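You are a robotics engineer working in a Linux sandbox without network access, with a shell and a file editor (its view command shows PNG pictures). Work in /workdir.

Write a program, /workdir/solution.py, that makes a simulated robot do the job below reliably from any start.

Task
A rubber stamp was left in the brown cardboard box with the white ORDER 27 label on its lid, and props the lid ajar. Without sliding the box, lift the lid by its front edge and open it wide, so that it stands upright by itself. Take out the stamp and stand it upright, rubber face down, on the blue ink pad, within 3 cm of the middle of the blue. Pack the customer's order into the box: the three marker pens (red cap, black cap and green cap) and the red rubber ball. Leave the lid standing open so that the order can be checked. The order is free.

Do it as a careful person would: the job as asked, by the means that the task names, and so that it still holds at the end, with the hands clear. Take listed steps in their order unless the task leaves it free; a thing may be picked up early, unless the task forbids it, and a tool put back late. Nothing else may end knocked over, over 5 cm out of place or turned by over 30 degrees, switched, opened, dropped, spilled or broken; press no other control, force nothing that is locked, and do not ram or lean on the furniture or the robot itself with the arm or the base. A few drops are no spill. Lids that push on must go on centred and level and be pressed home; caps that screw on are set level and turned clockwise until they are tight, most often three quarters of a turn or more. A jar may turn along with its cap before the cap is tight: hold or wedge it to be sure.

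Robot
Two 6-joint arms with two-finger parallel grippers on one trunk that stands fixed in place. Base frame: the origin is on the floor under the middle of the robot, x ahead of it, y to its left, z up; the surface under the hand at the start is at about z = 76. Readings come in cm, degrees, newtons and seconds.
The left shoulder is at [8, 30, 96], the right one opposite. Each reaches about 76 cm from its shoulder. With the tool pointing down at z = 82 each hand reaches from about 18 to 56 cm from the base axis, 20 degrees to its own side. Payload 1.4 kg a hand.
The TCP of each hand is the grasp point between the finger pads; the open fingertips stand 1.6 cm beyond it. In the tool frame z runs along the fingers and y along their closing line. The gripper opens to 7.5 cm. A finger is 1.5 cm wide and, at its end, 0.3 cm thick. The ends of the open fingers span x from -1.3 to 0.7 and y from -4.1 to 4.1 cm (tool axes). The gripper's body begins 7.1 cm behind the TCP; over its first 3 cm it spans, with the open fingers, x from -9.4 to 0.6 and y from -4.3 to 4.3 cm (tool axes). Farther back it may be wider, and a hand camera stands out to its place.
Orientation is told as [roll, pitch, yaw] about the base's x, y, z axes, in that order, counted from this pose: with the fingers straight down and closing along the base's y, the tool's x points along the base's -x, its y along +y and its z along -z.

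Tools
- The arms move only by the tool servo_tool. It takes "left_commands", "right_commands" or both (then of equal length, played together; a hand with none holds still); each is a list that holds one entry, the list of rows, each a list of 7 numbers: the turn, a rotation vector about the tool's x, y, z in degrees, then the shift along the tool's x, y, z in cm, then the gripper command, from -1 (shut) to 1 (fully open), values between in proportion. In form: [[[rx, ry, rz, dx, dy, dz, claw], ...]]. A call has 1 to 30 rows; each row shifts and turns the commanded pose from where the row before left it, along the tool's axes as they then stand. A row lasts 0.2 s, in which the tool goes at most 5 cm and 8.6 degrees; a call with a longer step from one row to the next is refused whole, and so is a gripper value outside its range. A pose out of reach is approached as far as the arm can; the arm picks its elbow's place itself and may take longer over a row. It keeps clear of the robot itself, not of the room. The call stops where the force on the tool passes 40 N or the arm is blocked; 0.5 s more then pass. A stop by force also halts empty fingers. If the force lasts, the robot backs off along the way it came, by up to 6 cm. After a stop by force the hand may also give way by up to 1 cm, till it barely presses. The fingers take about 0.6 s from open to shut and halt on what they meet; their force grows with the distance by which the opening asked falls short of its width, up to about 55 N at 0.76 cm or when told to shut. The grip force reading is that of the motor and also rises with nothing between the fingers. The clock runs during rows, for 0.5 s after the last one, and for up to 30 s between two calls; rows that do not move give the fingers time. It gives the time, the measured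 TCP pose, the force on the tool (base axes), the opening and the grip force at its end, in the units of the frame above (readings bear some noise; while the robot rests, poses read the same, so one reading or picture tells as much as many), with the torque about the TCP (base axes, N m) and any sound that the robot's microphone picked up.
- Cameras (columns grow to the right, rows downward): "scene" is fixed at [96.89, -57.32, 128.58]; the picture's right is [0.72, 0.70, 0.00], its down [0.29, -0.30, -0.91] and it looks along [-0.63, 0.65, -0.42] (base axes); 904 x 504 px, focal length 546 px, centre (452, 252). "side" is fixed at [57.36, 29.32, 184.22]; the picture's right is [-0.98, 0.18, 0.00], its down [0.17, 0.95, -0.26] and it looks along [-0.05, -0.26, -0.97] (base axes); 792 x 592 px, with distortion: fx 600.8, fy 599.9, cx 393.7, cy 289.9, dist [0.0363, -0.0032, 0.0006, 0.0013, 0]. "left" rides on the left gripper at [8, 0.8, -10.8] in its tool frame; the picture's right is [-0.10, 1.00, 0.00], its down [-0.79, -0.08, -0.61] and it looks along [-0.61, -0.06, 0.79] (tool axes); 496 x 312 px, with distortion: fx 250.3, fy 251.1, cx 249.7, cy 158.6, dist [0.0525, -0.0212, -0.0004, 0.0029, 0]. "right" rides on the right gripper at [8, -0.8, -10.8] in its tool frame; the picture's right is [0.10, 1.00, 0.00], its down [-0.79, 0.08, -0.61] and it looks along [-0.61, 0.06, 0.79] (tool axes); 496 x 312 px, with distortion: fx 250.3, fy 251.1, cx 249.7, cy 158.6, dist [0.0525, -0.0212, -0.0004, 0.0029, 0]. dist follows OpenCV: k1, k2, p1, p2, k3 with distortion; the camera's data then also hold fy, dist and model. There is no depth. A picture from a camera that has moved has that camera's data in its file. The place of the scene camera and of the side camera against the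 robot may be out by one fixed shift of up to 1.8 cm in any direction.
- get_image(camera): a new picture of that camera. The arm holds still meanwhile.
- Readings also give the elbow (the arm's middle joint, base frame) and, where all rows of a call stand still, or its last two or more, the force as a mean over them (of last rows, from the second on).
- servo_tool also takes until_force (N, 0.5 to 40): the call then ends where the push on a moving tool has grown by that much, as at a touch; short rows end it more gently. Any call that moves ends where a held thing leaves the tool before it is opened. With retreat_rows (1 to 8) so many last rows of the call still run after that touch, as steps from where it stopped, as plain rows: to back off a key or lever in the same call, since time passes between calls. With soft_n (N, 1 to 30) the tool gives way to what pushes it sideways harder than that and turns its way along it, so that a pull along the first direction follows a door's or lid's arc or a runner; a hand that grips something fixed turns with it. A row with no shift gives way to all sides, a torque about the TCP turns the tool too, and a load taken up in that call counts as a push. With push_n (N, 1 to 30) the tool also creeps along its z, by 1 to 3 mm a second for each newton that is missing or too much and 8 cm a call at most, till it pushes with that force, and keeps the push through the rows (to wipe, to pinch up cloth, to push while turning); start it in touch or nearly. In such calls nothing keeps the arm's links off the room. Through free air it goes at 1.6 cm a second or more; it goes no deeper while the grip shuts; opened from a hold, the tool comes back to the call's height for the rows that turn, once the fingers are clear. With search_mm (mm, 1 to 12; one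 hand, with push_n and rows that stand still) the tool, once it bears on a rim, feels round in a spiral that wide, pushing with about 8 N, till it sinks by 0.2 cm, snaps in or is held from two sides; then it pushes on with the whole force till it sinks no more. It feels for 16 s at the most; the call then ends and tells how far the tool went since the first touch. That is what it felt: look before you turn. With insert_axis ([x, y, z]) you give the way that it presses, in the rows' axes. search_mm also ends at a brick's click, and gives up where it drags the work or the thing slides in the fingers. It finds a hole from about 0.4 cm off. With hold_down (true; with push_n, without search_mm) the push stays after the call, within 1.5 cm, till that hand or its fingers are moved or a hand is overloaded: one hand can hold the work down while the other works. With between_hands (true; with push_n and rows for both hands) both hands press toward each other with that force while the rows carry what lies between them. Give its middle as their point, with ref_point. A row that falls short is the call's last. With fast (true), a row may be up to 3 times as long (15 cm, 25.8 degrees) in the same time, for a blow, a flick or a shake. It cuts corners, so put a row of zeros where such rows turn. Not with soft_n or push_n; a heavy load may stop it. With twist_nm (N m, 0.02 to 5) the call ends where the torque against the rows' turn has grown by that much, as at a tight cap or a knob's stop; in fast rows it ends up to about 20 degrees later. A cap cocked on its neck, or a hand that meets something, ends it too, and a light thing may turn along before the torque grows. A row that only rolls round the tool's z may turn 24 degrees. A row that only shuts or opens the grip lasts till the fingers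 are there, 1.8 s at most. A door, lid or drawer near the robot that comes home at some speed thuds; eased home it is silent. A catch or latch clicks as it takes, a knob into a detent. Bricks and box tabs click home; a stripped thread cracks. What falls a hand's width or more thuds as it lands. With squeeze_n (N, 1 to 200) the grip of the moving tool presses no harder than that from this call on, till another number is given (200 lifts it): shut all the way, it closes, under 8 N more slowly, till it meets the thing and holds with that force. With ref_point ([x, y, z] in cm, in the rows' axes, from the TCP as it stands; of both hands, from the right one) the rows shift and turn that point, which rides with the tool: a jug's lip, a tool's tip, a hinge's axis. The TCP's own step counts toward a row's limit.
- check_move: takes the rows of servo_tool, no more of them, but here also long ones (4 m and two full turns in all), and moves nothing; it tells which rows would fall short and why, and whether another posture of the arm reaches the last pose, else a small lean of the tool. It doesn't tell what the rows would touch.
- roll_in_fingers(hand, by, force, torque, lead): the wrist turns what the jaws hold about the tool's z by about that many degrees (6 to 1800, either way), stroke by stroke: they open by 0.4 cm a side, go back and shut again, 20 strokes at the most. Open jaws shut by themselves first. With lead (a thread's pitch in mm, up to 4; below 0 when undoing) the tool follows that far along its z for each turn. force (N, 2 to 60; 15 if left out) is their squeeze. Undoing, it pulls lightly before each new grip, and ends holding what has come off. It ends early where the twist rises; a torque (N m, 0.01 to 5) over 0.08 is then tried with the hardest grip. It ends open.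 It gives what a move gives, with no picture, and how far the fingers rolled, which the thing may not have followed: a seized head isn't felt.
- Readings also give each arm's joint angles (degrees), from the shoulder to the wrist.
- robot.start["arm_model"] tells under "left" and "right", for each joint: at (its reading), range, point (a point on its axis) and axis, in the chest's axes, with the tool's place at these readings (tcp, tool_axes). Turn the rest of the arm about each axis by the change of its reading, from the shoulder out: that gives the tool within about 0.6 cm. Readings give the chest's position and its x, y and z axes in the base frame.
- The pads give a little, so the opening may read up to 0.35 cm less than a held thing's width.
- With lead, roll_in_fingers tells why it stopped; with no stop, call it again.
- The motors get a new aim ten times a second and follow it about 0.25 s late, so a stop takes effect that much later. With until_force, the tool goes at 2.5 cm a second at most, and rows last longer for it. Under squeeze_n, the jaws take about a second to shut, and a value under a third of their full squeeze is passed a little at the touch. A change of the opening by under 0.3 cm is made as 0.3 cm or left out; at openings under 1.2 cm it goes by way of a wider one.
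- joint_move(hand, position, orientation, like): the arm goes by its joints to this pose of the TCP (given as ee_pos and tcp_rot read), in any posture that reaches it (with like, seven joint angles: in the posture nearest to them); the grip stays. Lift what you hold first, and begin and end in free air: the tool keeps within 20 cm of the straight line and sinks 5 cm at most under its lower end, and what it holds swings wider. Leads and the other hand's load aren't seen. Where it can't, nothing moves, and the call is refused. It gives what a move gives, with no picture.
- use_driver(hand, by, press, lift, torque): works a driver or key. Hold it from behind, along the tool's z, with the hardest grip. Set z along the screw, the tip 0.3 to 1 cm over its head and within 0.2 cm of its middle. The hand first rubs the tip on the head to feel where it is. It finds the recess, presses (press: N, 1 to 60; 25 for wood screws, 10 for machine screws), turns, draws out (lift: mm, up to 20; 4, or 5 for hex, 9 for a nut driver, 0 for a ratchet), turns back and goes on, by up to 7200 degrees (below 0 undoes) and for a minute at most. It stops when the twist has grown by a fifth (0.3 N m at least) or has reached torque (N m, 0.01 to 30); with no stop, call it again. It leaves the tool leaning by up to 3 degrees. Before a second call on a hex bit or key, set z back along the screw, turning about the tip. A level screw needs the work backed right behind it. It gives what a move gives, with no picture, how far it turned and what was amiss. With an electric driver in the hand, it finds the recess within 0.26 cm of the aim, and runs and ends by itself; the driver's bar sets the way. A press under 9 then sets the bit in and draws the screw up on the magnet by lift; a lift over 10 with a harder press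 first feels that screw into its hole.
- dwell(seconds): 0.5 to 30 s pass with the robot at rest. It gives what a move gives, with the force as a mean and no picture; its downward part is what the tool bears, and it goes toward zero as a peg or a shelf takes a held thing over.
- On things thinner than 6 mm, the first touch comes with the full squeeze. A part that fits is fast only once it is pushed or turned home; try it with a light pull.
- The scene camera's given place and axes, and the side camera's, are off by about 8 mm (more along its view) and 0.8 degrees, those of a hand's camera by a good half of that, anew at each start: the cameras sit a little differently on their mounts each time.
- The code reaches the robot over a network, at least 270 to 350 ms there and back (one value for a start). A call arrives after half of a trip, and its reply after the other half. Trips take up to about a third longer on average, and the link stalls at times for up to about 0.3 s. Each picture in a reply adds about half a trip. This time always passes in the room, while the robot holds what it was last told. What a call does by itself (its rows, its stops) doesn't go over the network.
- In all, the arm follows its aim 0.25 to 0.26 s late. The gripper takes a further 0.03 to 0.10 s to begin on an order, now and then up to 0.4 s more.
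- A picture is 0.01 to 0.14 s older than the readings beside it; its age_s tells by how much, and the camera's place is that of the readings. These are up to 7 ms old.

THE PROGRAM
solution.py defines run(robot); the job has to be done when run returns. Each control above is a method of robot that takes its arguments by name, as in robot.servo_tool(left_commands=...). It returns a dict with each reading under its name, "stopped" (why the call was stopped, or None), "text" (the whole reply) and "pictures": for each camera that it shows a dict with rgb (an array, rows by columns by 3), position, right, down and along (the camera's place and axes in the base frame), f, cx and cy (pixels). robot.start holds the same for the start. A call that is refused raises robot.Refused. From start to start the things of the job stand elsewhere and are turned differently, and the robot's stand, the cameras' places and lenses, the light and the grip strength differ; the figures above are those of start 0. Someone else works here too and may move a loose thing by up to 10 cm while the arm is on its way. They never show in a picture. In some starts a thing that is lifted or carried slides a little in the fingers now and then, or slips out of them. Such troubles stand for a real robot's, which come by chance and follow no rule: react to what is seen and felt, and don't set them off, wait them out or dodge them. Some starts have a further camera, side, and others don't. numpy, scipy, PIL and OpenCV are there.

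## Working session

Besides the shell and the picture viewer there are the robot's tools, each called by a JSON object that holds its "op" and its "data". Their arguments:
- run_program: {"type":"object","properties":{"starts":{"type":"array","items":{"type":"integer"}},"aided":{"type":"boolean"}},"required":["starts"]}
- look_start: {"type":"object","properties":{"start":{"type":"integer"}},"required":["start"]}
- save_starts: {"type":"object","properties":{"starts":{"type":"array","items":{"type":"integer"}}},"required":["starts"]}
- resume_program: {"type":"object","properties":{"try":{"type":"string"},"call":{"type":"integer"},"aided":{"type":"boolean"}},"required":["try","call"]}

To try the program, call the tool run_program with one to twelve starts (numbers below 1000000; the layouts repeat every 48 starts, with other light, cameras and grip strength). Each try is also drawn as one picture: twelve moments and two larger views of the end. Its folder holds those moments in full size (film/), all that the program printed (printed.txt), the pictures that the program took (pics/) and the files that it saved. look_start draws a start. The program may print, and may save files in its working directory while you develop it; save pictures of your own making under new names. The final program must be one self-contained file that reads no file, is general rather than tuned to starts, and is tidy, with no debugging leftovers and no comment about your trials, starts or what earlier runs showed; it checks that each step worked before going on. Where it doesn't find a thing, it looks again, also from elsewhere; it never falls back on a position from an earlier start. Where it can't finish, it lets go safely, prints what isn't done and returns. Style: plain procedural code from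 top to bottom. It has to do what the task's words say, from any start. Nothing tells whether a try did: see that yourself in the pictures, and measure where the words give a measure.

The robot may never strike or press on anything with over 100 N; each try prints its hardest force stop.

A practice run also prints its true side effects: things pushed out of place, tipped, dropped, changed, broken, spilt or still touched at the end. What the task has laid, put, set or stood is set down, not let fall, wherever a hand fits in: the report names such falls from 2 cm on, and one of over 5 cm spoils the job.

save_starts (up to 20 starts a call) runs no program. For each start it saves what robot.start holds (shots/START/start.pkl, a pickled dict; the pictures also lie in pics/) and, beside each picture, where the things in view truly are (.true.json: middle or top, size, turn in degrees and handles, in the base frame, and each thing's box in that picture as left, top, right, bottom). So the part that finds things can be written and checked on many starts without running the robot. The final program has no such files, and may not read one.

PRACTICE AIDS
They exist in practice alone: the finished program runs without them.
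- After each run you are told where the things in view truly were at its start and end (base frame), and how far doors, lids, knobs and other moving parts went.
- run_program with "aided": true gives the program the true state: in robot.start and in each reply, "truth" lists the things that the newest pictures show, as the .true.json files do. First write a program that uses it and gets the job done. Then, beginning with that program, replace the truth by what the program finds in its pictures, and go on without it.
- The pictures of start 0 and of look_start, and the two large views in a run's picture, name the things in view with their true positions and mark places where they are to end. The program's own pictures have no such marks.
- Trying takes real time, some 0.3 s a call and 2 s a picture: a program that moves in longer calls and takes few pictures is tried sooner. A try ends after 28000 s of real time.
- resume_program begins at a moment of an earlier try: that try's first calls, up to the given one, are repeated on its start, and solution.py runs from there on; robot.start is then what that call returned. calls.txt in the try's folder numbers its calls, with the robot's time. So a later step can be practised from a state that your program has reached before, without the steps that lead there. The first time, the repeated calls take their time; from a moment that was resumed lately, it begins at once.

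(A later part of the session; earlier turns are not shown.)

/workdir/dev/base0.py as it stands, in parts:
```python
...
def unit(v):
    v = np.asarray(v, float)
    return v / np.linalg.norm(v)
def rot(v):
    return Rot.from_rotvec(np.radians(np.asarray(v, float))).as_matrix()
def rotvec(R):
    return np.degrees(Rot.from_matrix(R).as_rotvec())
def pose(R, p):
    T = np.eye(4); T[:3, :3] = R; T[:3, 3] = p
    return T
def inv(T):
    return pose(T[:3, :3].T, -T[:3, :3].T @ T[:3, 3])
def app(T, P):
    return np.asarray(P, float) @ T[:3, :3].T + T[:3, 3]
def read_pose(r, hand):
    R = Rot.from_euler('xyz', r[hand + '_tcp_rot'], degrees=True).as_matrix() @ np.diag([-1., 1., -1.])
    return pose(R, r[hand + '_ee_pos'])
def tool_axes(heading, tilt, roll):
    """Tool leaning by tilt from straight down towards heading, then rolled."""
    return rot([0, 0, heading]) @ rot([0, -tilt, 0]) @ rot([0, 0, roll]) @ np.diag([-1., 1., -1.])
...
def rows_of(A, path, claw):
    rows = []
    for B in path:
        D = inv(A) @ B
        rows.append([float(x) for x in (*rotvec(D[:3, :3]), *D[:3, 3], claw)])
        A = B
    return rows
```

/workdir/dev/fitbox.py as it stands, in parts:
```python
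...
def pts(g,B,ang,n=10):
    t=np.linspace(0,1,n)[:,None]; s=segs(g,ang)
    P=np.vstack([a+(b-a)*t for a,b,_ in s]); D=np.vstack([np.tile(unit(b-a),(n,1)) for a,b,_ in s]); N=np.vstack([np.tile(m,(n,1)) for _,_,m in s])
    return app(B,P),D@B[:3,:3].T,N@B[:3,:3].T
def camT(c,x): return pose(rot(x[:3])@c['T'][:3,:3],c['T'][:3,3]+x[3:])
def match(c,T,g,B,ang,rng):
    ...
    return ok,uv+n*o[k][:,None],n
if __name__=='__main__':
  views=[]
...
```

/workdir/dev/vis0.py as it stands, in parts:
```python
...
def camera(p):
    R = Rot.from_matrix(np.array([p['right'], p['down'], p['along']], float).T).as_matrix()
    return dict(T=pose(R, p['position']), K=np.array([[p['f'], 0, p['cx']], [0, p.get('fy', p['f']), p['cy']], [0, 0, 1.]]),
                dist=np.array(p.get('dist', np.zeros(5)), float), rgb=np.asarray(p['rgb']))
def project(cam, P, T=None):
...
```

View /workdir/dev/m.png

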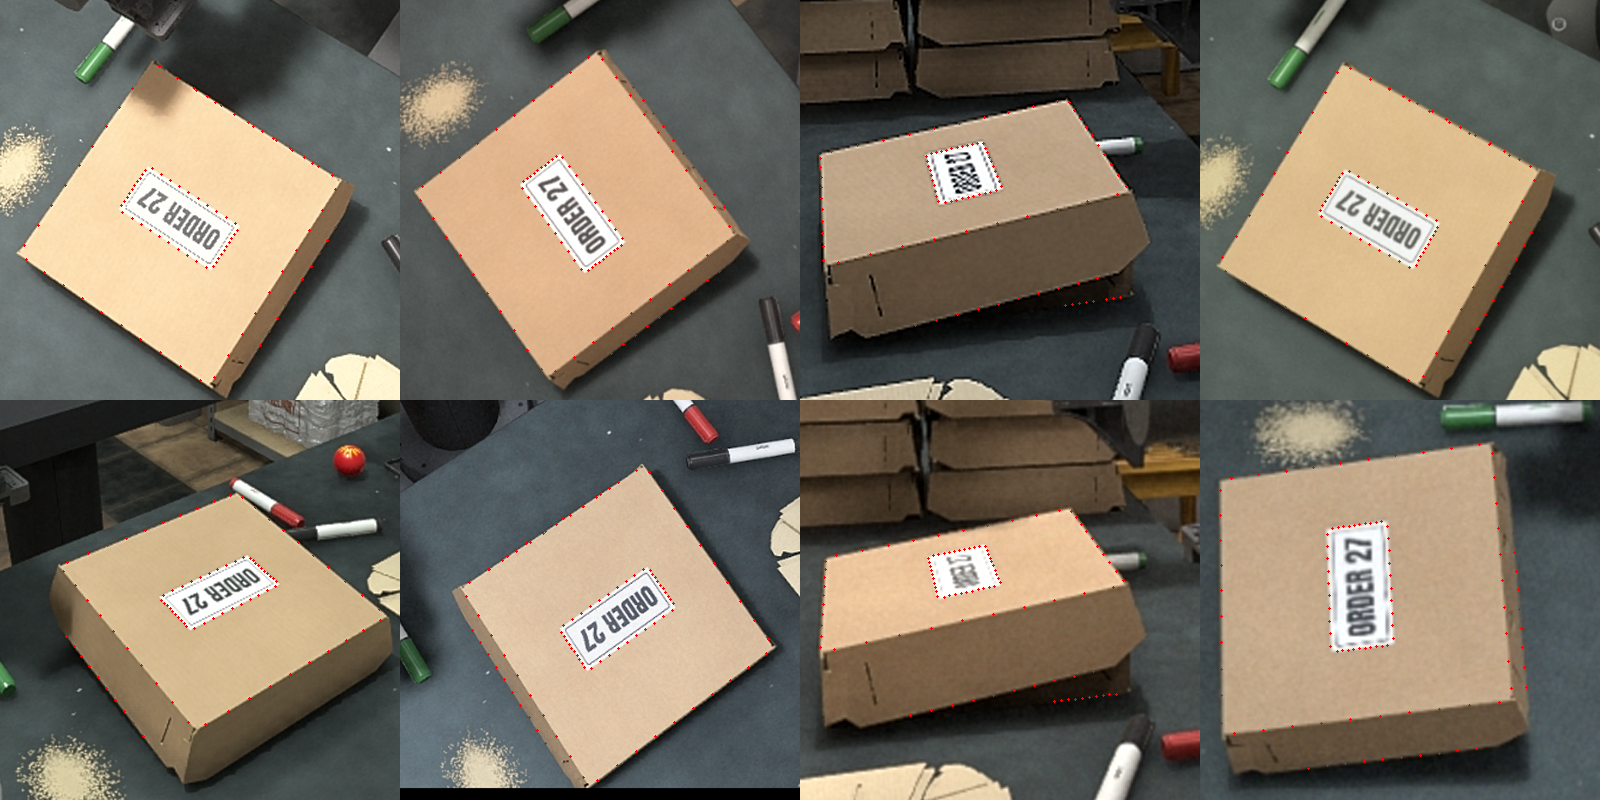

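```bash
cd /workdir; cat >> dev/base0.py <<'E'
SIDE = {'left': 1, 'right': -1}
LOW = np.array([-140., -88, 2, -88, -88, -118]); HIGH = np.array([140., 118, 175, 88, 88, 118])
WRIST = np.array([4.40, 0, 16.63])
def ik(hand, T):
    T = np.asarray(T); R = T[..., :3, :3]
    W = T[..., :3, 3] - R @ WRIST - [6, 30 * SIDE[hand], 96]
    a1 = np.arctan2(W[..., 1], W[..., 0]); c, s = np.cos(a1), np.sin(a1)
    M0 = c[..., None] * R[..., 0, :] + s[..., None] * R[..., 1, :]
    M1 = -s[..., None] * R[..., 0, :] + c[..., None] * R[..., 1, :]
    phi = np.arctan2(M0[..., 2], R[..., 2, 2]); phi = (phi + np.pi / 2) % (2 * np.pi) - np.pi / 2
    a5 = -np.arcsin(np.clip(M1[..., 2], -1, 1)); a6 = np.arctan2(M1[..., 0], M1[..., 1])
    r = np.hypot(W[..., 0], W[..., 1]) - 2 - 7.4 * np.sin(phi); z = W[..., 2] - 7.4 * np.cos(phi)
    k = (r * r + z * z - 26.4 ** 2 - 25.23 ** 2) / (2 * 26.4 * 25.23)
    e = np.arccos(np.clip(k, -1, 1)) - 3 * np.maximum(k - 1, 0) - .4 * (k > 1)
    e0 = np.maximum(e, 0)
    a2 = np.arctan2(r, z) - np.arctan2(25.23 * np.sin(e0), 26.4 + 25.23 * np.cos(e0))
    a3 = e + np.radians(13.76)
    return np.degrees(np.stack([a1, a2, a3, phi - a2 - e0 - np.radians(13.76), a5, a6], -1))
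def fk6(hand, q):
    a = np.radians(q); phi = a[1] + a[2] + a[3]; f = a[1] + a[2] - np.radians(13.76)
    r = 2 + 26.4 * np.sin(a[1]) + 25.23 * np.sin(f) + 7.4 * np.sin(phi)
    z = 96 + 26.4 * np.cos(a[1]) + 25.23 * np.cos(f) + 7.4 * np.cos(phi)
    R = rot([0, 0, q[0]]) @ rot([0, np.degrees(phi), 0]) @ rot([q[4], 0, 0]) @ rot([0, 0, q[5]])
    return pose(R, np.array([6 + r * np.cos(a[0]), 30 * SIDE[hand] + r * np.sin(a[0]), z]) + R @ WRIST)
def slack(q):
    lo = LOW.copy(); lo[2] = 25
    return np.minimum(q - lo, HIGH - q).min(-1)
def joint_path(hand, A, B):
    qa, qb = ik(hand, A), ik(hand, B)
    for n in range(1, 200):
        path = [fk6(hand, qa + (qb - qa) * k / n) for k in range(n + 1)]
        D = [inv(a) @ b for a, b in zip(path, path[1:])]
        if max(np.linalg.norm(d[:3, 3]) for d in D) < 4 and max(np.linalg.norm(rotvec(d[:3, :3])) for d in D) < 7.5:
            return path[1:]
E
cat > dev/e2.py <<'E'
def run(robot):
    r = robot.start
    t=[t for t in r['truth'] if t['name']=='box lid' and t['now']>3][0]
    B=pose(rot([0,0,np.degrees(np.arctan2(-t['axis'][0],t['axis'][1]))]),t['pivot'])
    log=[]; rng=np.random.default_rng(int(abs(B[0,3]*7+B[1,3])))
    def go(h,G,claw=1):
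        nonlocal r
        C=read_pose(r,h); path=joint_path(h,C,G)
        for i in range(0,len(path),30):
            r=robot.servo_tool(**{h+'_commands':[rows_of(C,path[i:i+30],claw)]}); C=path[i:i+30][-1]
        M=read_pose(r,h)
        return np.round(M[:3,3]-G[:3,3],2),np.round(rotvec(M[:3,:3]@G[:3,:3].T),1),np.round(ik(h,M)-ik(h,G),1)
    for h,n in(('right',22),('left',14)):
        H=read_pose(r,h); H[:3,3]+=[-5,0,8]; go(h,H)
        k=0
        while k<n:
            G=pose(tool_axes(rng.uniform(-70,70),rng.uniform(0,60),rng.uniform(-100,100)),app(B,[rng.uniform(-40,0),rng.uniform(-22,22),rng.uniform(14,30)]))
            if slack(ik(h,G))<5: continue
            c=G@np.array([8,0,-10.8,1]); d=app(inv(G),app(B,[-13,0,7]))-[8,0,-10.8]
            if np.degrees(np.arccos(unit(d)@unit([-.45,0,.9])))>10 or np.linalg.norm(d)<24: continue
            if min(p[2,3] for p in joint_path(h,read_pose(r,h),G))<90: continue
            k+=1; e=go(h,G)
            print(h,*e,r['stopped'])
            p=robot.get_image(camera=h)
            log.append(dict(hand=h,pic=p['pictures'][h],r={a:b for a,b in r.items() if a not in('pictures','truth')},B=B,G=G))
        go(h,H)
    pickle.dump(log,open('log.pkl','wb'))
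E
cat dev/base0.py dev/e2.py > solution.py; cd dev; python3 -c "
from base0 import *
d=pickle.load(open('../shots/0/start.pkl','rb'))
for h in SIDE:
  T=read_pose(d,h); q=ik(h,T); print(q.round(1),d[h+'_joint angles'],np.abs(fk6(h,q)-T).max())
T=fk6('left',[20,30,100,20,30,40]);print(ik('left',T))
"
```

```text
[ 0.2 26.6 93.1 59.8 -0.4  0.2] [-0.2, 26.6, 0.0, 93.1, 59.7, 90.4, -0.3] 1.4210854715202004e-14
[-0.2 26.8 93.3 59.8 -0.3 -0.4] [-0.2, 26.8, 0.0, 93.3, 59.8, 89.7, -0.4] 1.4210854715202004e-14
[ 20.  30. 100.  20.  30.  40.]
```

{"op": "run_program", "data": {"starts": [0,2,3], "aided": true}}

```text
start 0: the program ran to its end; ended at 129 s after 76 calls; force stops 0; side effects: none; picture: runs/005_start0/film.png
truly, at the start (base frame, cm): box lid middle [60.3, -10.0, 82.3], turned to 7.7 degrees (shut 0.0, open 98.0); ink pad top [44.6, 39.3, 77.4], turned -106.0 degrees; marker pen middle [42.0, 12.0, 76.9], turned 0.0 degrees; marker pen middle [52.0, 14.0, 76.9], turned -115.0 degrees; marker pen middle [46.0, -30.0, 76.9], turned 0.0 degrees; rubber ball middle [43.8, 18.0, 78.2], turned -2.0 degrees; ink pad middle [48.1, 38.3, 76.8], turned -106.0 degrees; lid right flap middle [62.8, 25.9, 76.1], turned to 0.0 degrees (shut 73.0, open 0.0); lid right flap middle [63.3, 25.4, 76.3], turned to 0.0 degrees (shut 73.0, open 0.0); lid right back tab middle [63.1, 40.7, 76.1], turned to 0.0 degrees (shut 88.0, open 0.0); lid right back tab middle [63.4, 40.2, 76.3], turned to 0.0 degrees (shut 88.0, open 0.0); order box middle [59.9, -10.0, 78.9], turned 0.0 degrees; lid right corner tab middle [62.7, 12.3, 76.1], turned to 0.0 degrees (shut 85.0, open 0.0); lid right corner tab middle [63.3, 11.8, 76.3], turned to 0.0 degrees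 (shut 85.0, open 0.0); box lid middle [46.9, -64.4, 93.6], turned to -0.0 degrees (shut 0.0, open 98.0); box lid middle [47.0, -65.3, 87.2], turned to -0.0 degrees (shut 0.0, open 98.0)
truly, at the end (base frame, cm): box lid middle [60.3, -10.0, 82.3], turned to 7.7 degrees (shut 0.0, open 98.0); ink pad top [44.6, 39.3, 77.4], turned -106.0 degrees; marker pen middle [42.0, 12.0, 76.9], turned 0.0 degrees; marker pen middle [52.0, 14.0, 76.9], turned -115.0 degrees; marker pen middle [46.0, -30.0, 76.9], turned 0.0 degrees; rubber ball middle [43.8, 18.0, 78.2], turned -2.0 degrees; ink pad middle [48.1, 38.3, 76.8], turned -106.0 degrees; lid right flap middle [62.8, 25.9, 76.1], turned to 0.0 degrees (shut 73.0, open 0.0); lid right flap middle [63.3, 25.4, 76.3], turned to 0.0 degrees (shut 73.0, open 0.0); order box middle [59.9, -10.0, 78.9], turned 0.0 degrees; lid right back tab middle [63.1, 40.7, 76.1], turned to 0.0 degrees (shut 88.0, open 0.0); lid right back tab middle [63.4, 40.2, 76.3], turned to 0.0 degrees (shut 88.0, open 0.0); box lid middle [46.9, -64.4, 93.6], turned to -0.0 degrees (shut 0.0, open 98.0); takeaway box middle [46.6, -64.4, 91.8], turned 177.0 degrees; box lid middle [47.1, -65.3, 100.1], turned to -0.0 degrees (shut 0.0, open 98.0); takeaway box middle [46.7, -65.3, 98.2], turned 176.0 degrees
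truly, parts that move: box lid turns from 0 (shut) to 98 (open) degrees: 7.7 at the start, 7.7 to 7.7 on the way, 7.7 at the end; lid right flap turns from 73 (shut) to 0 (open) degrees: 0 at the start, 0 to 0 on the way, 0 at the end; lid right flap turns from 73 (shut) to 0 (open) degrees: 0 at the start, 0 to 0 on the way, 0 at the end; lid right back tab turns from 88 (shut) to 0 (open) degrees: 0 at the start, 0 to 0 on the way, 0 at the end; lid right back tab turns from 88 (shut) to 0 (open) degrees: 0 at the start, 0 to 0 on the way, 0 at the end; lid right corner tab turns from 85 (shut) to 0 (open) degrees: 0 at the start, 0 to 0 on the way, 0 at the end; lid right corner tab turns from 85 (shut) to 0 (open) degrees: 0 at the start, 0 to 0 on the way, 0 at the end; box lid turns from 0 (shut) to 98 (open) degrees: -0 at the start, -0 to -0 on the way, -0 at the end
  0.2  0.3] [-0.6  0.1 -0.3  0.5 -0.4 -0.8] None
right [-0.07  0.23 -0.24] [-0.3  0.5  0.4] [ 0.4  0.5 -0.2  0.3  0.1 -0. ] None
right [-0.28 -0.05  0.11] [ 0.1 -0.4 -0.5] [ 0.1 -1.   1.1 -0.7  0.4  0.5] None
right [ 0.16 -0.32  0.25] [ 0.4 -0.2  0.3] [-0.6 -0.4  0.1 -0.2 -0.7 -0.7] None
right [0.47 0.32 0.13] [-0.6  0.2 -0.4] [ 1.   1.3 -1.6  0.3  1.1  1.1] None
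right [-0.36 -0.01  0.14] [ 0.5 -0.2 -0. ] [-0.2 -0.9  0.7  0.1 -0.5  0.2] None
right [-0.04 -0.22 -0.36] [-0.4 -0.4  0. ] [-0.1 -0.5  1.6 -1.3  0.3 -0.3] None
right [0.39 0.32 0.14] [0.6 0.6 0.5] [-0.2  1.2 -1.9  0.9 -1.  -0.3] None
right [-0.54 -0.03 -0.05] [-0.2 -0.1 -0.3] [ 0.3 -1.2  1.5 -0.4  0.4  0.5] None
right [-0.2  -0.29  0.06] [-0.4  0.8 -0.3] [-0.4  0.  -0.6  1.4  0.5 -0.4] None
right [0.16 0.04 0.29] [ 0.9 -0.6  0.8] [-0.3 -0.8  0.7 -1.3 -0.6 -1.1] None
right [-0.32  0.34 -0.33] [-0.9  0.5 -1. ] [ 0.8 -1.8  1.9 -1.5  1.7  1.9] None
right [-0.15  0.08  0.91] [ 1.  -0.8  0.2] [-0.2 -1.7  1.3 -0.6 -0.9 -0.1] None
right [0.24 0.08 0.26] [-0.9  0.5  0.7] [-0.1  1.2 -1.4  0.9 -0.3 -0.9] None
right [-0.32 -0.27 -0.09] [ 0.5 -0.  -0.2] [-0.1 -1.4  2.3 -1.2 -0.4  0.1] None
right [ 0.36  0.02 -0.43] [-1.   0.1  0.2] [-0.2  1.3 -0.8 -0.1  0.2 -0.8] None
right [-0.   -0.09 -0.48] [ 0.5  0.3 -0.4] [-0.4 -0.1  1.1 -0.9 -0.5  0.3] None
right [-0.07 -0.17  0.72] [-0.3 -1.3  0.5] [-0.1 -1.2 -0.1  0.3  0.3 -0.8] None
left [-0.19  0.23  0.65] [-0.2 -0.3 -0.2] [-0.  -1.3  0.8  0.1 -0.   0.2] None
left [ 0.16 -0.21 -1.02] [ 1.4 -0.  -0.1] [-0.3  1.9 -0.7 -0.2 -0.9  0.2] None
left [-0.3   0.31 -0.55] [-0.4 -0.1  0.2] [ 0.1 -1.5  3.2 -2.   0.2 -0.2] None
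left [ 0.08 -0.22  1.32] [-0.7 -0.9  0.6] [-0.2 -1.3 -0.5  0.1 -0.2 -1.1] None
left [ 0.25  0.06 -0.74] [-0.4  1.2 -0.2] [ 0.6  1.5 -0.5 -0.2  1.2  0. ] None
left [-0.19  0.17 -0.52] [ 0.7 -0.2 -0.6] [-0.1 -0.2  1.1 -0.6 -0.1  0.8] None
left [ 0.04 -0.21  0.98] [-1.1 -0.1  0.2] [ 0.  -0.1 -1.9  1.2  0.2 -0.4] None
left [-0.11 -0.28 -0.34] [ 1.1 -0.1  0.3] [-0.8  0.8 -0.7  0.6 -1.3 -0.6] None
left [-0.09 -0.02 -0.28] [-0.1  0.7  0.4] [-0.1  0.2  0.1  0.1 -0.1 -0.6] None
left [-0.08  0.12  0.93] [-0.7 -1.3 -0.8] [ 0.2 -1.8  1.3 -1.1  0.5  0.9] None
left [ 0.09 -0.23  0.03] [ 0.4 -0.3 -0. ] [-0.3  0.4 -0.8  0.4 -0.5  0. ] None
left [ 0.18 -0.05 -0.83] [ 1.   1.4 -0.1] [ 0.4  1.3 -1.   1.5  0.8 -0.3] None
left [-0.62  0.35  0.3 ] [-0.7 -1.2  0.9] [ 0.4 -2.8  3.8 -2.8  0.1 -0.8] None
left [ 0.65  0.17 -0.21] [ 0.1  0.9 -0.4] [ 1.   2.1 -1.8  1.2  1.1  1.1] None

start 2: the program ran to its end; ended at 133 s after 76 calls; force stops 0; side effects: none; picture: runs/005_start2/film.png
truly, at the start (base frame, cm): box lid middle [55.3, -10.0, 82.3], turned to 7.7 degrees (shut 0.0, open 98.0); ink pad top [48.2, 36.3, 77.4], turned 176.0 degrees; marker pen middle [37.0, 12.0, 76.9], turned 0.0 degrees; marker pen middle [47.0, 14.0, 76.9], turned -115.0 degrees; marker pen middle [41.0, -30.0, 76.9], turned 0.0 degrees; rubber ball middle [30.4, 36.1, 78.2], turned 145.0 degrees; ink pad middle [47.9, 32.7, 76.8], turned 176.0 degrees; lid right flap middle [57.8, 25.9, 76.1], turned to 0.0 degrees (shut 73.0, open 0.0); lid right flap middle [58.3, 25.4, 76.3], turned to 0.0 degrees (shut 73.0, open 0.0); lid right back tab middle [58.4, 40.2, 76.3], turned to 0.0 degrees (shut 88.0, open 0.0); order box middle [54.9, -10.0, 78.9], turned 0.0 degrees; lid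 right corner tab middle [57.7, 12.3, 76.1], turned to 0.0 degrees (shut 85.0, open 0.0); lid right corner tab middle [58.3, 11.8, 76.3], turned to 0.0 degrees (shut 85.0, open 0.0); tray right flap middle [59.0, 56.0, 76.3], turned to -0.0 degrees (shut 90.0, open 0.0); box lid middle [41.9, -64.4, 93.6], turned to -0.0 degrees (shut 0.0, open 98.0); tray right flap middle [58.8, 56.5, 76.1], turned to 0.0 degrees (shut 90.0, open 0.0)
truly, at the end (base frame, cm): box lid middle [55.3, -10.0, 82.3], turned to 7.7 degrees (shut 0.0, open 98.0); ink pad top [48.2, 36.3, 77.4], turned 176.0 degrees; marker pen middle [37.0, 12.0, 76.9], turned 0.0 degrees; marker pen middle [47.0, 14.0, 76.9], turned -115.0 degrees; marker pen middle [41.0, -30.0, 76.9], turned 0.0 degrees; rubber ball middle [30.4, 36.1, 78.2], turned 145.0 degrees; ink pad middle [47.9, 32.7, 76.8], turned 176.0 degrees; lid right flap middle [57.8, 25.9, 76.1], turned to 0.0 degrees (shut 73.0, open 0.0); lid right flap middle [58.3, 25.4, 76.3], turned to 0.0 degrees (shut 73.0, open 0.0); lid right back tab middle [58.4, 40.2, 76.3], turned to 0.0 degrees (shut 88.0, open 0.0); order box middle [54.9, -10.0, 78.9], turned 0.0 degrees; box lid middle [41.9, -64.4, 93.6], turned to -0.0 degrees (shut 0.0, open 98.0); lid right corner tab middle [57.7, 12.3, 76.1], turned to 0.0 degrees (shut 85.0, open 0.0); box lid middle [42.1, -65.3, 100.1], turned to -0.0 degrees (shut 0.0, open 98.0); lid right corner tab middle [58.3, 11.8, 76.3], turned to 0.0 degrees (shut 85.0, open 0.0); takeaway box middle [41.7, -65.3, 98.2], turned 176.0 degrees
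truly, parts that move: box lid turns from 0 (shut) to 98 (open) degrees: 7.7 at the start, 7.7 to 7.7 on the way, 7.7 at the end; lid right flap turns from 73 (shut) to 0 (open) degrees: 0 at the start, 0 to 0 on the way, 0 at the end; lid right flap turns from 73 (shut) to 0 (open) degrees: 0 at the start, 0 to 0 on the way, 0 at the end; lid right back tab turns from 88 (shut) to 0 (open) degrees: 0 at the start, 0 to 0 on the way, 0 at the end; lid right corner tab turns from 85 (shut) to 0 (open) degrees: 0 at the start, 0 to 0 on the way, 0 at the end; lid right corner tab turns from 85 (shut) to 0 (open) degrees: 0 at the start, 0 to 0 on the way, 0 at the end; tray right flap turns from 90 (shut) to 0 (open) degrees: -0 at the start, -0 to -0 on the way, -0 at the end; box lid turns from 0 (shut) to 98 (open) degrees: -0 at the start, -0 to -0 on the way, -0 at the end
  1.1 -0.7] [-0.5  1.1 -0.2 -0.  -0.8  0.8] None
right [ 0.38 -0.25  0.32] [-1.1 -1.   0.5] [ 0.1  0.3 -1.2  0.2  0.6 -0.9] None
right [-0.41  0.14  0.1 ] [ 1.1 -0.2 -0.1] [-0.4 -1.1  1.  -0.2 -1.2  0.1] None
right [0.23 0.06 0.27] [0.2 0.3 0.2] [-0.3  0.5 -1.6  0.9 -0.4 -0.5] None
right [-0.38  0.02 -0.04] [-0.9  0.3 -0.2] [ 1.4 -0.8  0.   1.3  1.8  0.4] None
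right [-0.07 -0.17 -0.28] [-0.2 -0.1  0.1] [-0.6  0.3  0.4 -0.1 -0.3 -1. ] None
right [-0.3  -0.11  0.32] [ 0.9  0.3 -0.4] [-0.5 -0.8  0.2  0.5 -0.8  0.5] None
right [ 0.3   0.11 -0.05] [-0.  -0.5  0.7] [-0.1  0.1  0.2 -1.2 -0.  -1. ] None
right [-0.02  0.16 -0.19] [-0.8  0.5 -0.5] [ 0.7  1.2 -0.7  0.6  1.   0.8] None
right [-0.07  0.03  0.65] [ 0.9 -0.7  0. ] [ 0.  -1.7  1.7 -1.1 -0.2 -0. ] None
right [-0.05 -0.01 -0.52] [-1.   1.3 -0.2] [ 0.3  1.3 -1.1  1.2  0.8  0.3] None
right [-0.04 -0.23 -0.24] [-0.  -0.3  0.5] [-0.3 -0.5  1.1 -0.7 -0.1 -0.9] None
right [-0.03  0.15  0.85] [ 0.9 -0.3 -0. ] [ 0.  -0.9 -0.6  0.7 -0.4  0. ] None
right [ 0.22  0.12 -0.25] [-0.7  0.2 -0.6] [ 0.4  1.  -0.4  0.   0.9  0.7] None
right [-0.33  0.09  0.64] [ 0.2 -1.1  0.7] [ 0.4 -1.6  1.1 -0.6  0.3 -0.3] None
right [-0.    0.06 -0.81] [-0.3  1.2 -0.7] [ 0.1  1.6 -0.7  0.3  0.1  0.7] None
right [-0.03 -0.05  0.06] [ 0.3 -0.3  0.6] [-0.2 -0.6  0.8 -0.9 -0.4 -0.7] None
right [-0.21  0.11  0.58] [ 0.7 -0.9 -0.2] [ 0.3 -1.4  1.2 -0.6  0.1  0.5] None
left [-0.31  0.07  0.63] [-0.3 -0.2  0. ] [-0.2 -0.9  0.1  0.4  0.  -0.2] None
left [ 0.19 -0.26 -0.16] [-0.3  0.4 -0.4] [ 0.2  0.7 -0.8 -0.1  0.6  0.5] None
left [-0.01  0.24 -0.64] [1.6 0.1 0.1] [-0.2  0.9 -0.3  0.7 -1.   0.2] None
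left [ 0.18  0.13 -0.01] [-0.9  0.3  0.6] [ 0.6 -0.1  0.2 -0.4  0.5 -0.7] None
left [-0.04 -0.03  0.3 ] [ 0.5 -0.8 -0.7] [-0.2 -0.5 -0.2  0.6 -0.2  0.9] None
left [-0.14  0.19 -0.48] [-0.5  0.7  0.4] [ 0.4  0.1  1.  -0.8  0.5 -0.6] None
left [-0.14 -0.22  0.84] [ 0.  -1.1  0.2] [-0.5 -1.1  0.2 -0.3 -0.7 -0.3] None
left [ 0.52  0.34 -0.28] [0.5 0.2 0.3] [ 0.6  1.1 -1.1  0.6 -0.1  0.5] None
left [-0.51 -0.35 -0.14] [-0.8  0.4 -0.5] [-0.3 -0.6  1.2 -0.7  0.8 -0.3] None
left [0.37 0.39 0.83] [ 0.3 -1.1  0.2] [ 0.4 -0.7 -0.9  1.1 -0.4  0.7] None
left [-0.12 -0.12 -1.14] [ 0.6  1.3 -0.5] [ 0.1  0.6  1.5 -0.9  0.8  0.4] None
left [-0.03 -0.28  1.54] [-0.7 -1.1  0.6] [-0.4 -1.  -1.4  1.  -0.6 -0.8] None
left [ 0.19  0.44 -0.32] [-0.4  1.  -0.6] [ 0.8 -1.9  3.8 -2.7  1.4  1.4] None
left [-0.24 -0.26  0.13] [ 0.  -0.9  0.4] [-0.6  0.6 -1.2  0.9 -0.9 -1.2] None

start 3: the program ran to its end; ended at 137 s after 76 calls; force stops 0; side effects: none; picture: runs/005_start3/film.png
truly, at the start (base frame, cm): box lid middle [60.3, -5.0, 82.3], turned to 7.7 degrees (shut 0.0, open 98.0); ink pad top [50.2, 37.9, 77.5], turned -36.0 degrees; marker pen middle [42.0, 17.0, 76.9], turned 0.0 degrees; marker pen middle [52.0, 19.0, 76.9], turned -115.0 degrees; marker pen middle [46.0, -25.0, 76.9], turned 0.0 degrees; rubber ball middle [37.2, 23.5, 78.2], turned -57.0 degrees; ink pad middle [52.3, 40.8, 76.9], turned -36.0 degrees; lid right flap middle [62.8, 30.9, 76.1], turned to -0.0 degrees (shut 73.0, open 0.0); lid right flap middle [63.3, 30.4, 76.3], turned to -0.0 degrees (shut 73.0, open 0.0); lid right corner tab middle [62.7, 17.3, 76.1], turned to 0.0 degrees (shut 85.0, open 0.0); lid right corner tab middle [63.3, 16.8, 76.3], turned to 0.0 degrees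 (shut 85.0, open 0.0); box lid middle [46.9, -59.4, 93.6], turned to -0.0 degrees (shut 0.0, open 98.0); lid right back tab middle [63.4, 45.2, 76.3], turned to 0.0 degrees (shut 88.0, open 0.0); lid right back tab middle [63.1, 45.7, 76.1], turned to 0.0 degrees (shut 88.0, open 0.0); box lid middle [47.0, -60.3, 87.2], turned to -0.0 degrees (shut 0.0, open 98.0); box lid middle [47.2, -59.6, 80.8], turned to -0.0 degrees (shut 0.0, open 98.0)
truly, at the end (base frame, cm): box lid middle [60.3, -5.0, 82.3], turned to 7.7 degrees (shut 0.0, open 98.0); ink pad top [50.2, 37.9, 77.5], turned -36.0 degrees; marker pen middle [42.0, 17.0, 76.9], turned 0.0 degrees; marker pen middle [52.0, 19.0, 76.9], turned -115.0 degrees; marker pen middle [46.0, -25.0, 76.9], turned 0.0 degrees; rubber ball middle [37.2, 23.5, 78.2], turned -57.0 degrees; ink pad middle [52.3, 40.8, 76.9], turned -36.0 degrees; box lid middle [46.9, -59.4, 93.6], turned to -0.0 degrees (shut 0.0, open 98.0); box lid middle [47.1, -60.3, 100.1], turned to -0.0 degrees (shut 0.0, open 98.0); takeaway box middle [46.6, -59.4, 91.8], turned 177.0 degrees; takeaway box middle [46.7, -60.3, 98.2], turned 176.0 degrees; takeaway box middle [46.3, -58.4, 111.1], turned 176.0 degrees; box lid middle [47.0, -60.3, 87.2], turned to -0.0 degrees (shut 0.0, open 98.0); takeaway box middle [46.5, -60.8, 104.6], turned 177.0 degrees; box lid middle [46.8, -60.8, 106.5], turned to -0.0 degrees (shut 0.0, open 98.0); lid right flap middle [62.8, 30.9, 76.1], turned to -0.0 degrees (shut 73.0, open 0.0)
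truly, parts that move: box lid turns from 0 (shut) to 98 (open) degrees: 7.7 at the start, 7.7 to 7.7 on the way, 7.7 at the end; lid right flap turns from 73 (shut) to 0 (open) degrees: -0 at the start, -0 to -0 on the way, -0 at the end; lid right flap turns from 73 (shut) to 0 (open) degrees: -0 at the start, -0 to -0 on the way, -0 at the end; lid right corner tab turns from 85 (shut) to 0 (open) degrees: 0 at the start, 0 to 0 on the way, 0 at the end; lid right corner tab turns from 85 (shut) to 0 (open) degrees: 0 at the start, 0 to 0 on the way, 0 at the end; box lid turns from 0 (shut) to 98 (open) degrees: -0 at the start, -0 to -0 on the way, -0 at the end; lid right back tab turns from 88 (shut) to 0 (open) degrees: 0 at the start, 0 to 0 on the way, 0 at the end; lid right back tab turns from 88 (shut) to 0 (open) degrees: 0 at the start, 0 to 0 on the way, 0 at the end
-0.27] [-0.9  0.5  0.5] [-0.   0.7 -0.6  1.   0.2 -1. ] None
right [-0.1  -0.1   0.03] [ 0.7 -0.2 -0.5] [-0.2 -0.6  0.6 -0.5 -0.3  0.5] None
right [ 0.02 -0.12  0.18] [0.4 0.1 0.7] [-0.2 -0.7  0.6 -0.5 -0.5 -0.9] None
right [-0.25  0.36 -0.25] [-0.5  0.4  0.2] [ 0.5  0.8 -1.   1.   0.2  0.4] None
right [0.34 0.14 0.01] [-0.2 -0.5 -0.6] [ 0.2  0.5 -0.4 -0.4  0.7  0.7] None
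right [-0.44 -0.63  0.02] [-0.3  0.8  0.2] [-0.1 -1.3  1.6  0.3 -0.6 -0.2] None
right [-0.02  0.22  0.46] [ 0.3 -1.1  0.1] [ 0.3 -1.2  1.5 -1.4  0.5  0.2] None
right [-0.01  0.19 -0.72] [-0.5  1.  -0.1] [ 0.5  0.4  0.8 -0.8  0.7  0.7] None
right [ 0.13 -0.17  0.16] [ 0.3  0.4 -0.2] [-0.5 -0.1 -0.7  1.  -0.4  0.2] None
right [-0.1   0.13  0.77] [-0.  -1.7  0.5] [ 0.2 -1.4  1.2 -1.2  0.  -0.5] None
right [ 0.34 -0.    0.06] [ 0.5  1.  -0.2] [-0.6  3.1 -5.8  3.2 -1.1 -0.2] None
right [ 0.05  0.1  -0.21] [-0.5  0.4 -0.1] [ 0.4  0.4 -0.2  0.1  0.6  0.2] None
right [-0.09 -0.14 -0.36] [ 0.   0.1 -0. ] [-0.2 -0.4  1.2 -0.7 -0.1 -0.1] None
right [0.04 0.13 0.77] [-0.4 -0.8 -0.2] [ 0.4 -1.2 -0.5  0.4  0.4  0.7] None
right [-0.31 -0.27 -0.21] [ 0.7  0.4 -0.1] [-0.4 -0.7  1.3 -0.5 -0.9  0.2] None
right [0.29 0.06 0.2 ] [ 0.2 -0.7  0.4] [-0.1  0.2 -0.5 -0.3  0.  -0.6] None
right [-0.04  0.26 -0.45] [-0.3  1.1 -0.5] [ 0.1  1.2 -0.7  0.6 -0.3  0.8] None
right [-0.16 -0.04 -0.04] [-0.3 -0.   0.6] [ 0.1 -0.2  0.2  0.1 -0.1 -0.6] None
left [0.04 0.13 0.67] [ 0.3 -0.9  0.8] [-0.1 -1.4  0.3  0.2 -1.  -0.2] None
left [-0.31 -0.14 -0.26] [-1.   0.6 -0.5] [ 0.1 -0.2  1.  -0.6  1.3 -0.1] None
left [-0.21  0.12 -0.26] [ 0.6  0.4 -0.4] [-0.1  0.   0.4  0.1  0.2  0.3] None
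left [ 0.11 -0.18  0.15] [-0.2 -0.8  0.6] [-0.2 -0.6  1.1 -1.4 -0.5 -0.7] None
left [-0.06  0.13 -0.22] [0.4 1.4 0.1] [ 0.1  0.9 -1.2  1.8 -0.   0.1] None
left [0.05 0.16 0.19] [-0.5 -1.2 -0.8] [ 0.3 -1.1  1.3 -1.3  0.5  1. ] None
left [-0.12  0.23  0.  ] [0.2 0.9 0.4] [ 0.2  0.4 -1.1  2.   0.6 -0.7] None
left [ 0.14 -0.4  -0.57] [ 0.8 -0.1 -0. ] [-0.8  1.1 -0.  -0.8 -1.   0.2] None
left [-0.03 -0.06  0.63] [-1.  -0.6  0.1] [ 0.1 -1.   0.5 -0.6  0.4 -0.4] None
left [-0.01  0.22 -0.06] [ 0.1  0.5 -0.1] [ 0.2 -0.5  0.7 -0.3  0.5  0.4] None
left [-0.   -0.15  0.08] [ 0.6 -0.5 -0.5] [-0.3  0.5 -1.1  0.5 -0.6  0.5] None
left [ 0.1  -0.2  -0.64] [-0.4  0.7  0.6] [ 0.3  1.  -0.5 -0.3  0.8 -0.4] None
left [-0.18  0.04 -0.1 ] [ 0.8  0.3 -0.1] [-0.2  0.1 -0.3  0.9 -0.5  0.2] None
left [0.01 0.15 0.49] [-0.7 -1.1  0.2] [ 0.3 -1.4  1.4 -1.2  0.3 -0.1] None
```

```bash
cd /workdir/dev; cat > err.py <<'E'
from fitbox import *
import sys
g=np.array([6.17,23.75,.65,11.5,24.4,.12,12.93,.33,12.2,2.53,5.52,22.93,11.05])
def gmask(hand):
    m=np.zeros((312,496),np.uint8)
    P=np.array([[30,312],[35,240],[178,108],[195,118],[180,232],[250,235],[298,262],[300,122],[320,120],[435,240],[420,312]])
    if hand=='left': P[:,0]=499-P[:,0]
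    cv2.fillPoly(m,[P],1); return m>0
def fit(c,B,hand,ang=7.7):
    c['f']=cv2.GaussianBlur(c['rgb'].astype(np.float32),(0,0),.7); M=gmask(hand)
    L=cv2.GaussianBlur(np.log(c['rgb'].astype(np.float32)+25),(0,0),1.5)[...,0]
    gx=cv2.Sobel(L,cv2.CV_32F,1,0)/8; gy=cv2.Sobel(L,cv2.CV_32F,0,1)/8; gx[M]=0; gy[M]=0
    P,D,N=pts(g,B,ang); V=c['T'][:3,3]-P; V/=np.linalg.norm(V,axis=1)[:,None]; ok=(V*N).sum(1)>.1; P=P[ok]; D=D[ok]
    best=[]
    sh=np.stack(np.meshgrid(np.arange(-36,37,2),np.arange(-36,37,2)),-1).reshape(-1,1,2)
    for a in np.arange(-9,9.1,1.5):
      for dz in(-1.2,0,1.2):
        T=c['T']@pose(rot([0,0,a]),[0,0,dz]); uv=project(c,P,T); d=project(c,P+D*.1,T)-uv; d/=np.linalg.norm(d,axis=1)[:,None]
        Q=np.round(uv+sh).astype(int); i=(Q[...,0]>=0)&(Q[...,0]<496)&(Q[...,1]>=0)&(Q[...,1]<312); u=Q[...,0].clip(0,495); v=Q[...,1].clip(0,311)
        s=(np.minimum(np.abs(gx[v,u]*d[:,1]-gy[v,u]*d[:,0]),.04)*i).sum(1)-.5*(np.minimum(np.abs(gx[v,u]*d[:,0]+gy[v,u]*d[:,1]),.04)*i).sum(1); k=s.argmax(); best.append((s[k],a,dz,sh[k,0],uv))
    s,a,dz,sh,uv=max(best,key=lambda b:b[0])
    x=least_squares(lambda x:np.r_[(project(c,P,camT(c,x))-uv-sh).clip(-50,50).ravel()/6*np.repeat((np.abs(uv-[248,156])<[260,170]).all(1),2),x[:3]/4,x[3:]/1.5],np.zeros(6)).x
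    for rng in(6,5,4,3,2,2):
        ok,q,n=match(c,camT(c,x),g,B,ang,rng); Pa=pts(g,B,ang)[0]
        ok&=~M[q[:,1].astype(int).clip(0,311),q[:,0].astype(int).clip(0,495)]
        f=lambda x:np.r_[((project(c,Pa[ok],camT(c,x))-q[ok])*n[ok]).sum(1),x[:3]/8,x[3:]/3]
        R=least_squares(f,x,loss='cauchy',f_scale=rng/4); x=R.x
    return x,(np.abs(R.fun[:-6])<.7).sum(),ok.sum(),np.sqrt(np.diag(np.linalg.inv(R.jac.T@R.jac)))*.4
if __name__=='__main__':
  out=[]
  for run in sys.argv[1:]:
    for i,e in enumerate(pickle.load(open(f'../runs/{run}/log.pkl','rb'))):
        c=camera(e['pic']); h=e['hand']; x,n,m,sd=fit(c,e['B'],h)
        Tr=read_pose(e['r'],h); X=inv(Tr)@c['T']; Tt=camT(c,x)@inv(X)
        out.append(dict(run=run,h=h,Tr=Tr,Tt=Tt,X=X,n=n,m=m,sd=sd,G=e['G']))
        if run==sys.argv[1] and n>40 and n>.7*m: print(i,h[0],n,m,'q',ik(h,Tr).round(0),'dp',(Tt[:3,3]-Tr[:3,3]).round(1),'dr',x[:3].round(1),'dq',(ik(h,Tt)-ik(h,Tr)).round(1))
  pickle.dump(out,open('err.pkl','wb'))
  print(out[0]['X'].round(3),out[-1]['X'].round(3))
E
time python3 err.py 005_start0 005_start2 005_start3
```

```text
0 r 48 68 q [ -4. -21. 149.   2. -33.  13.] dp [1.5 0.8 0. ] dr [-4.2  0.2  1.1] dq [ 4.1  3.8 -4.5  1.4  5.  -1.3]
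1 r 81 91 q [ 19.  -3.  94.  67. -15.  37.] dp [ 0.1 -0.2  0.1] dr [0.2 0.7 0.5] dq [-0.9  0.9 -1.   1.1 -0.9 -1.2]
2 r 89 91 q [ 23. -16. 135.  24.  14. -37.] dp [-0.4 -0.1  0.1] dr [-0.4  1.1  0.4] dq [-0.  -0.3 -0.5  1.9 -0.3 -0.4]
3 r 81 83 q [  12.   -2.   98.   50.   -9. -111.] dp [-0.3 -0.1  0.1] dr [-0.3  0.3  0.5] dq [-0.1 -0.3 -0.2  0.9 -0.1 -0.7]
4 r 79 81 q [20.  3. 94. 58. -7. -1.] dp [-0.2 -0.4  0.4] dr [-0.1  1.1  0.5] dq [-0.7  0.6 -1.8  2.4 -0.7 -1. ]
5 r 69 72 q [ 18.  -2. 128.  13.   3.   4.] dp [-0.6 -0.1  0.2] dr [-0.3  1.3  0.9] dq [ 0.  -0.7 -0.6  2.6 -0.7 -0.6]
6 r 72 75 q [  3.  -1. 119.  19. -24. -79.] dp [-0.3 -0.2 -0. ] dr [-0.   0.4  0.5] dq [-0.6 -0.4  0.2  1.  -0.7 -0.9]
7 r 65 66 q [25. 26. 85. 41.  4. 41.] dp [-0.2 -0.4  0.3] dr [-0.1  1.5  0.6] dq [-0.6  0.4 -1.8  2.7 -1.  -0.9]
8 r 89 92 q [  8.  -5. 102.  62. -11.   8.] dp [-0.2 -0.   0.5] dr [0.2 1.1 0.7] dq [-0.2  0.9 -2.2  2.5 -0.7 -0.8]
9 r 94 102 q [  -2.   -5.  118.   24.  -15. -105.] dp [-0.3 -0.1 -0. ] dr [0.1 0.3 0.6] dq [-0.4 -0.4  0.2  0.7 -0.7 -0.7]
10 r 85 85 q [  5.  27.  74.  56. -20. -37.] dp [-0.2 -0.4  0.3] dr [0.1 0.7 0.2] dq [-0.6  0.3 -1.4  2.1 -0.4 -0.7]
11 r 86 87 q [ 23.   4.  95.  56.  15. -26.] dp [-0.3 -0.1  0.3] dr [-0.3  1.4  0.6] dq [-0.1  0.5 -1.5  2.2 -0.6 -0.5]
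12 r 91 94 q [ 16.   9.  93.  57.  -8. -45.] dp [-0.2 -0.3  0.5] dr [-0.2  1.1  0.6] dq [-0.4  0.5 -2.1  2.8 -0.4 -1. ]
13 r 49 61 q [-13. -13. 137.  30. -36. -56.] dp [0.2 0.2 0. ] dr [ 0.2 -0.5 -0.4] dq [ 0.4 -0.3  0.5 -1.2  0.1  1. ]
14 r 91 92 q [40. 27. 64. 76. 20. 76.] dp [-0.1 -0.   0.3] dr [-0.1  1.6  0.4] dq [-0.4  1.5 -3.1  2.8 -1.1 -0.6]
15 r 84 86 q [-21.  -7. 121.  40. -48.  29.] dp [-0.2 -0.3  0.7] dr [1.  0.2 0.8] dq [-1.1  0.9 -2.1  3.4 -1.6 -2.1]
16 r 70 72 q [  11.   48.   47.   66.  -16. -103.] dp [-0.  -0.6  0.3] dr [-0.1  0.4  0.1] dq [-0.7  0.4 -1.4  1.6 -0.2 -0.8]
18 r 64 64 q [43. 33. 71. 71. 33. 53.] dp [-0.1 -0.1  0.2] dr [-0.3  1.9 -0. ] dq [-0.4  1.3 -2.6  2.8 -1.1 -0.4]
19 r 72 87 q [ 42.  13. 122.   5.  29.  87.] dp [ 0.5 -0.2 -0.5] dr [-1.   1.   1.2] dq [-1.1  1.3 -1.2  0.3 -1.4 -2. ]
20 r 89 89 q [ 14. -10. 107.  44.  -4. -27.] dp [-0.4 -0.1  0.2] dr [-0.2  1.1  0.8] dq [-0.3  0.  -0.9  2.1 -0.8 -0.9]
21 r 78 78 q [ 13.  16.  93.  47. -19.  38.] dp [-0.2 -0.2  0.5] dr [0.1 1.  0.8] dq [-0.5  0.6 -2.   2.7 -0.8 -1.1]
22 l 50 65 q [-52.  36.  78.  36. -24. -13.] dp [ 0.7  0.5 -0.9] dr [ 7.2 -0.  -0.5] dq [-0.4  5.2 -7.   6.4 -3.9  2.3]
24 l 86 86 q [-42.   7.  87.  52.  -6. -68.] dp [-0.3  1.  -1. ] dr [ 6.2  1.2 -2.4] dq [-0.2  2.5 -3.1  5.3 -2.   3.8]
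25 l 84 85 q [-18.  21.  99.  14.  37. -10.] dp [ 0.1  0.7 -1.4] dr [ 4.   0.5 -0.7] dq [-0.   1.7 -1.8  3.9 -2.2  3.8]
26 l 94 96 q [-28.  16. 108.  15.  15.  15.] dp [ 0.2  1.5 -1. ] dr [ 4.8  0.4 -1.7] dq [ 0.8  1.4 -1.4  3.6 -1.6  4.7]
27 l 81 81 q [-45.  14.  91.  30.   0. -77.] dp [ 0.   1.  -1.5] dr [ 6.5  0.8 -1.5] dq [ 0.1  2.4 -3.4  6.1 -2.   3.9]
29 l 80 91 q [-44.  15.  81.  55.   3. -63.] dp [-0.   1.2 -1.1] dr [ 5.8  0.4 -2.6] dq [ 0.1  2.4 -2.9  4.9 -2.2  4.2]
30 l 85 90 q [-25.   7. 120.   3.  19.  89.] dp [ 0.6  0.7 -1.1] dr [ 3.8  0.6 -1.9] dq [ 1.   2.3 -2.2  3.6  0.   4.7]
31 l 83 83 q [-35.  25.  75.  43.  -2.  74.] dp [ 0.5  0.9 -0.5] dr [ 4.5  1.  -2.8] dq [ 0.9  2.1 -3.   4.  -0.4  4.8]
32 l 76 78 q [-32.  27.  81.  38.  14. -57.] dp [-0.4  0.9 -1. ] dr [ 5.5  1.  -2.2] dq [-0.3  2.3 -3.8  6.1 -2.5  3.8]
33 l 79 85 q [ -58.   12.  123.   -7.  -28. -102.] dp [ 0.1  0.9 -1.8] dr [ 7.4  0.9 -1.4] dq [ 0.6  1.5 -1.8  5.  -0.5  4.2]
34 l 87 89 q [-12.  22. 102.  26.  36.  -8.] dp [-0.2  0.9 -0.8] dr [ 3.8  0.7 -1.8] dq [ 0.1  1.5 -2.5  4.9 -2.2  4.2]
35 l 93 104 q [-23.  -4. 124.  21.  34. -52.] dp [ 0.2  0.8 -1.2] dr [ 4.4  0.7 -1.5] dq [ 0.3  2.5 -2.7  4.9 -2.1  4.4]
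[[  0.097  -0.788  -0.608   8.138]
 [  0.995   0.077   0.06   -0.8  ]
 [ -0.     -0.611   0.791 -10.829]
 [  0.      0.      0.      1.   ]] [[ -0.096  -0.788  -0.608   7.959]
 [  0.995  -0.076  -0.059   0.758]
 [ -0.     -0.611   0.792 -10.854]
 [  0.      0.      0.      1.   ]]
real	0m23.120s
user	0m22.294s
sys	0m1.020s
```

```bash
cd /workdir/dev; cat > err2.py <<'E'
from base0 import *
from scipy.optimize import least_squares
out=[e for e in pickle.load(open('err.pkl','rb')) if e['n']>55 and e['n']>.85*e['m']]
keys=sorted({(e['run'],e['h']) for e in out})
def torques(h,q):
    def height(q):
        a=np.radians(q); f=a[1]+a[2]-np.radians(13.76); T=fk6(h,q)
        ze=26.4*np.cos(a[1]); zw=ze+25.23*np.cos(f)
        return 1.7*ze+1.0*zw+0.9*(app(T,[-3.5,0,-12])[2])
    return np.array([-(height(q+e*.01)-height(q))/np.radians(.01) for e in np.eye(6)])*.0981
for e in out: e['q']=ik(e['h'],e['Tr']); e['tau']=torques(e['h'],e['q']); e['lag']=np.sign(ik(e['h'],e['G'])-e['q'])
def res(p,mode):
    R=[]
    for e in out:
        k=keys.index((e['run'],e['h'])); o=p[12+12*k:24+12*k]
        q=e['q']+o[:6]+p[:6]*e['tau']*(mode>0)+p[6:12]*np.tanh(e['tau']/.05)*(mode>1)
        T=fk6(e['h'],q)@pose(rot(o[6:9]),o[9:12])
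        R.append(np.r_[rotvec(T[:3,:3]@e['Tt'][:3,:3].T),T[:3,3]-e['Tt'][:3,3]])
    return np.array(R)
for mode in(0,1,2):
    pr=np.r_[np.full(12,3.),np.tile(np.r_[np.full(6,3.),.4,.4,.4,.3,.3,.3],len(keys))]
    p=least_squares(lambda p:np.r_[(res(p,mode)/[.25,.25,.25,.1,.1,.1]).ravel(),p/pr],np.zeros(len(pr)),loss='soft_l1',max_nfev=12).x
    print(mode,'rms',res(p,mode).std(0).round(2),p[:12].round(2))
    if mode!=0:
      for k,key in enumerate(keys): print(key,sum((e['run'],e['h'])==key for e in out),p[12+12*k:24+12*k].round(1))
E
time python3 err2.py
```

```text
0 rms [0.33 0.45 0.27 0.27 0.17 0.29] [0. 0. 0. 0. 0. 0. 0. 0. 0. 0. 0. 0.]
1 rms [0.44 0.56 0.4  0.31 0.2  0.36] [ 0.    0.02 -0.05  1.15 -0.26 -0.18 -0.   -0.   -0.    0.    0.    0.  ]
('005_start0', 'left') 11 [ 0.3  1.1 -0.2  1.8 -1.4  2.4 -0.9  0.8  2.1  0.   0.1 -0.1]
('005_start0', 'right') 18 [-0.5  0.2 -0.3  0.5 -0.9 -0.5  0.2  0.5 -0.4 -0.   0.  -0.4]
('005_start2', 'left') 12 [ 0.3 -0.6  0.5 -0.9  0.9 -0.6 -0.1  0.4 -0.5  0.4  0.  -0.5]
('005_start2', 'right') 20 [ 0.6  0.5 -0.4  0.9  1.9  0.5 -0.8 -0.4  0.4  0.4  0.2 -0. ]
('005_start3', 'left') 12 [ 1.7  1.3  0.9  3.   1.   0.   0.9  0.5 -0.  -1.4  0.4  1. ]
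('005_start3', 'right') 20 [ 1.2  0.2 -0.4  0.1  2.5 -1.3  0.3 -0.  -1.1 -0.3 -0.2  0.7]
2 rms [0.42 0.51 0.36 0.32 0.21 0.37] [ 0.    0.02 -0.07  0.82 -0.26 -0.04  0.    0.1   0.01  0.55  0.05 -0.26]
('005_start0', 'left') 11 [ 0.3  1.1 -0.3  1.7 -1.5  2.4 -0.9  0.7  2.2 -0.   0.1 -0.1]
('005_start0', 'right') 18 [-0.5  0.1 -0.3  0.2 -1.  -0.5  0.2  0.5 -0.4 -0.   0.  -0.4]
('005_start2', 'left') 12 [ 0.3 -0.6  0.5 -1.2  0.9 -0.6 -0.1  0.4 -0.5  0.4 -0.  -0.5]
('005_start2', 'right') 20 [ 0.6  0.4 -0.4  0.5  1.7  0.5 -0.6 -0.4  0.3  0.4  0.2 -0. ]
('005_start3', 'left') 12 [ 1.8  1.3  0.9  3.   1.1  0.1  0.7  0.5  0.  -1.5  0.3  1. ]
('005_start3', 'right') 20 [ 1.2  0.1 -0.4 -0.3  2.6 -1.3  0.3 -0.  -1.1 -0.3 -0.2  0.7]
real	0m17.878s
user	0m21.022s
sys	0m0.036s
```

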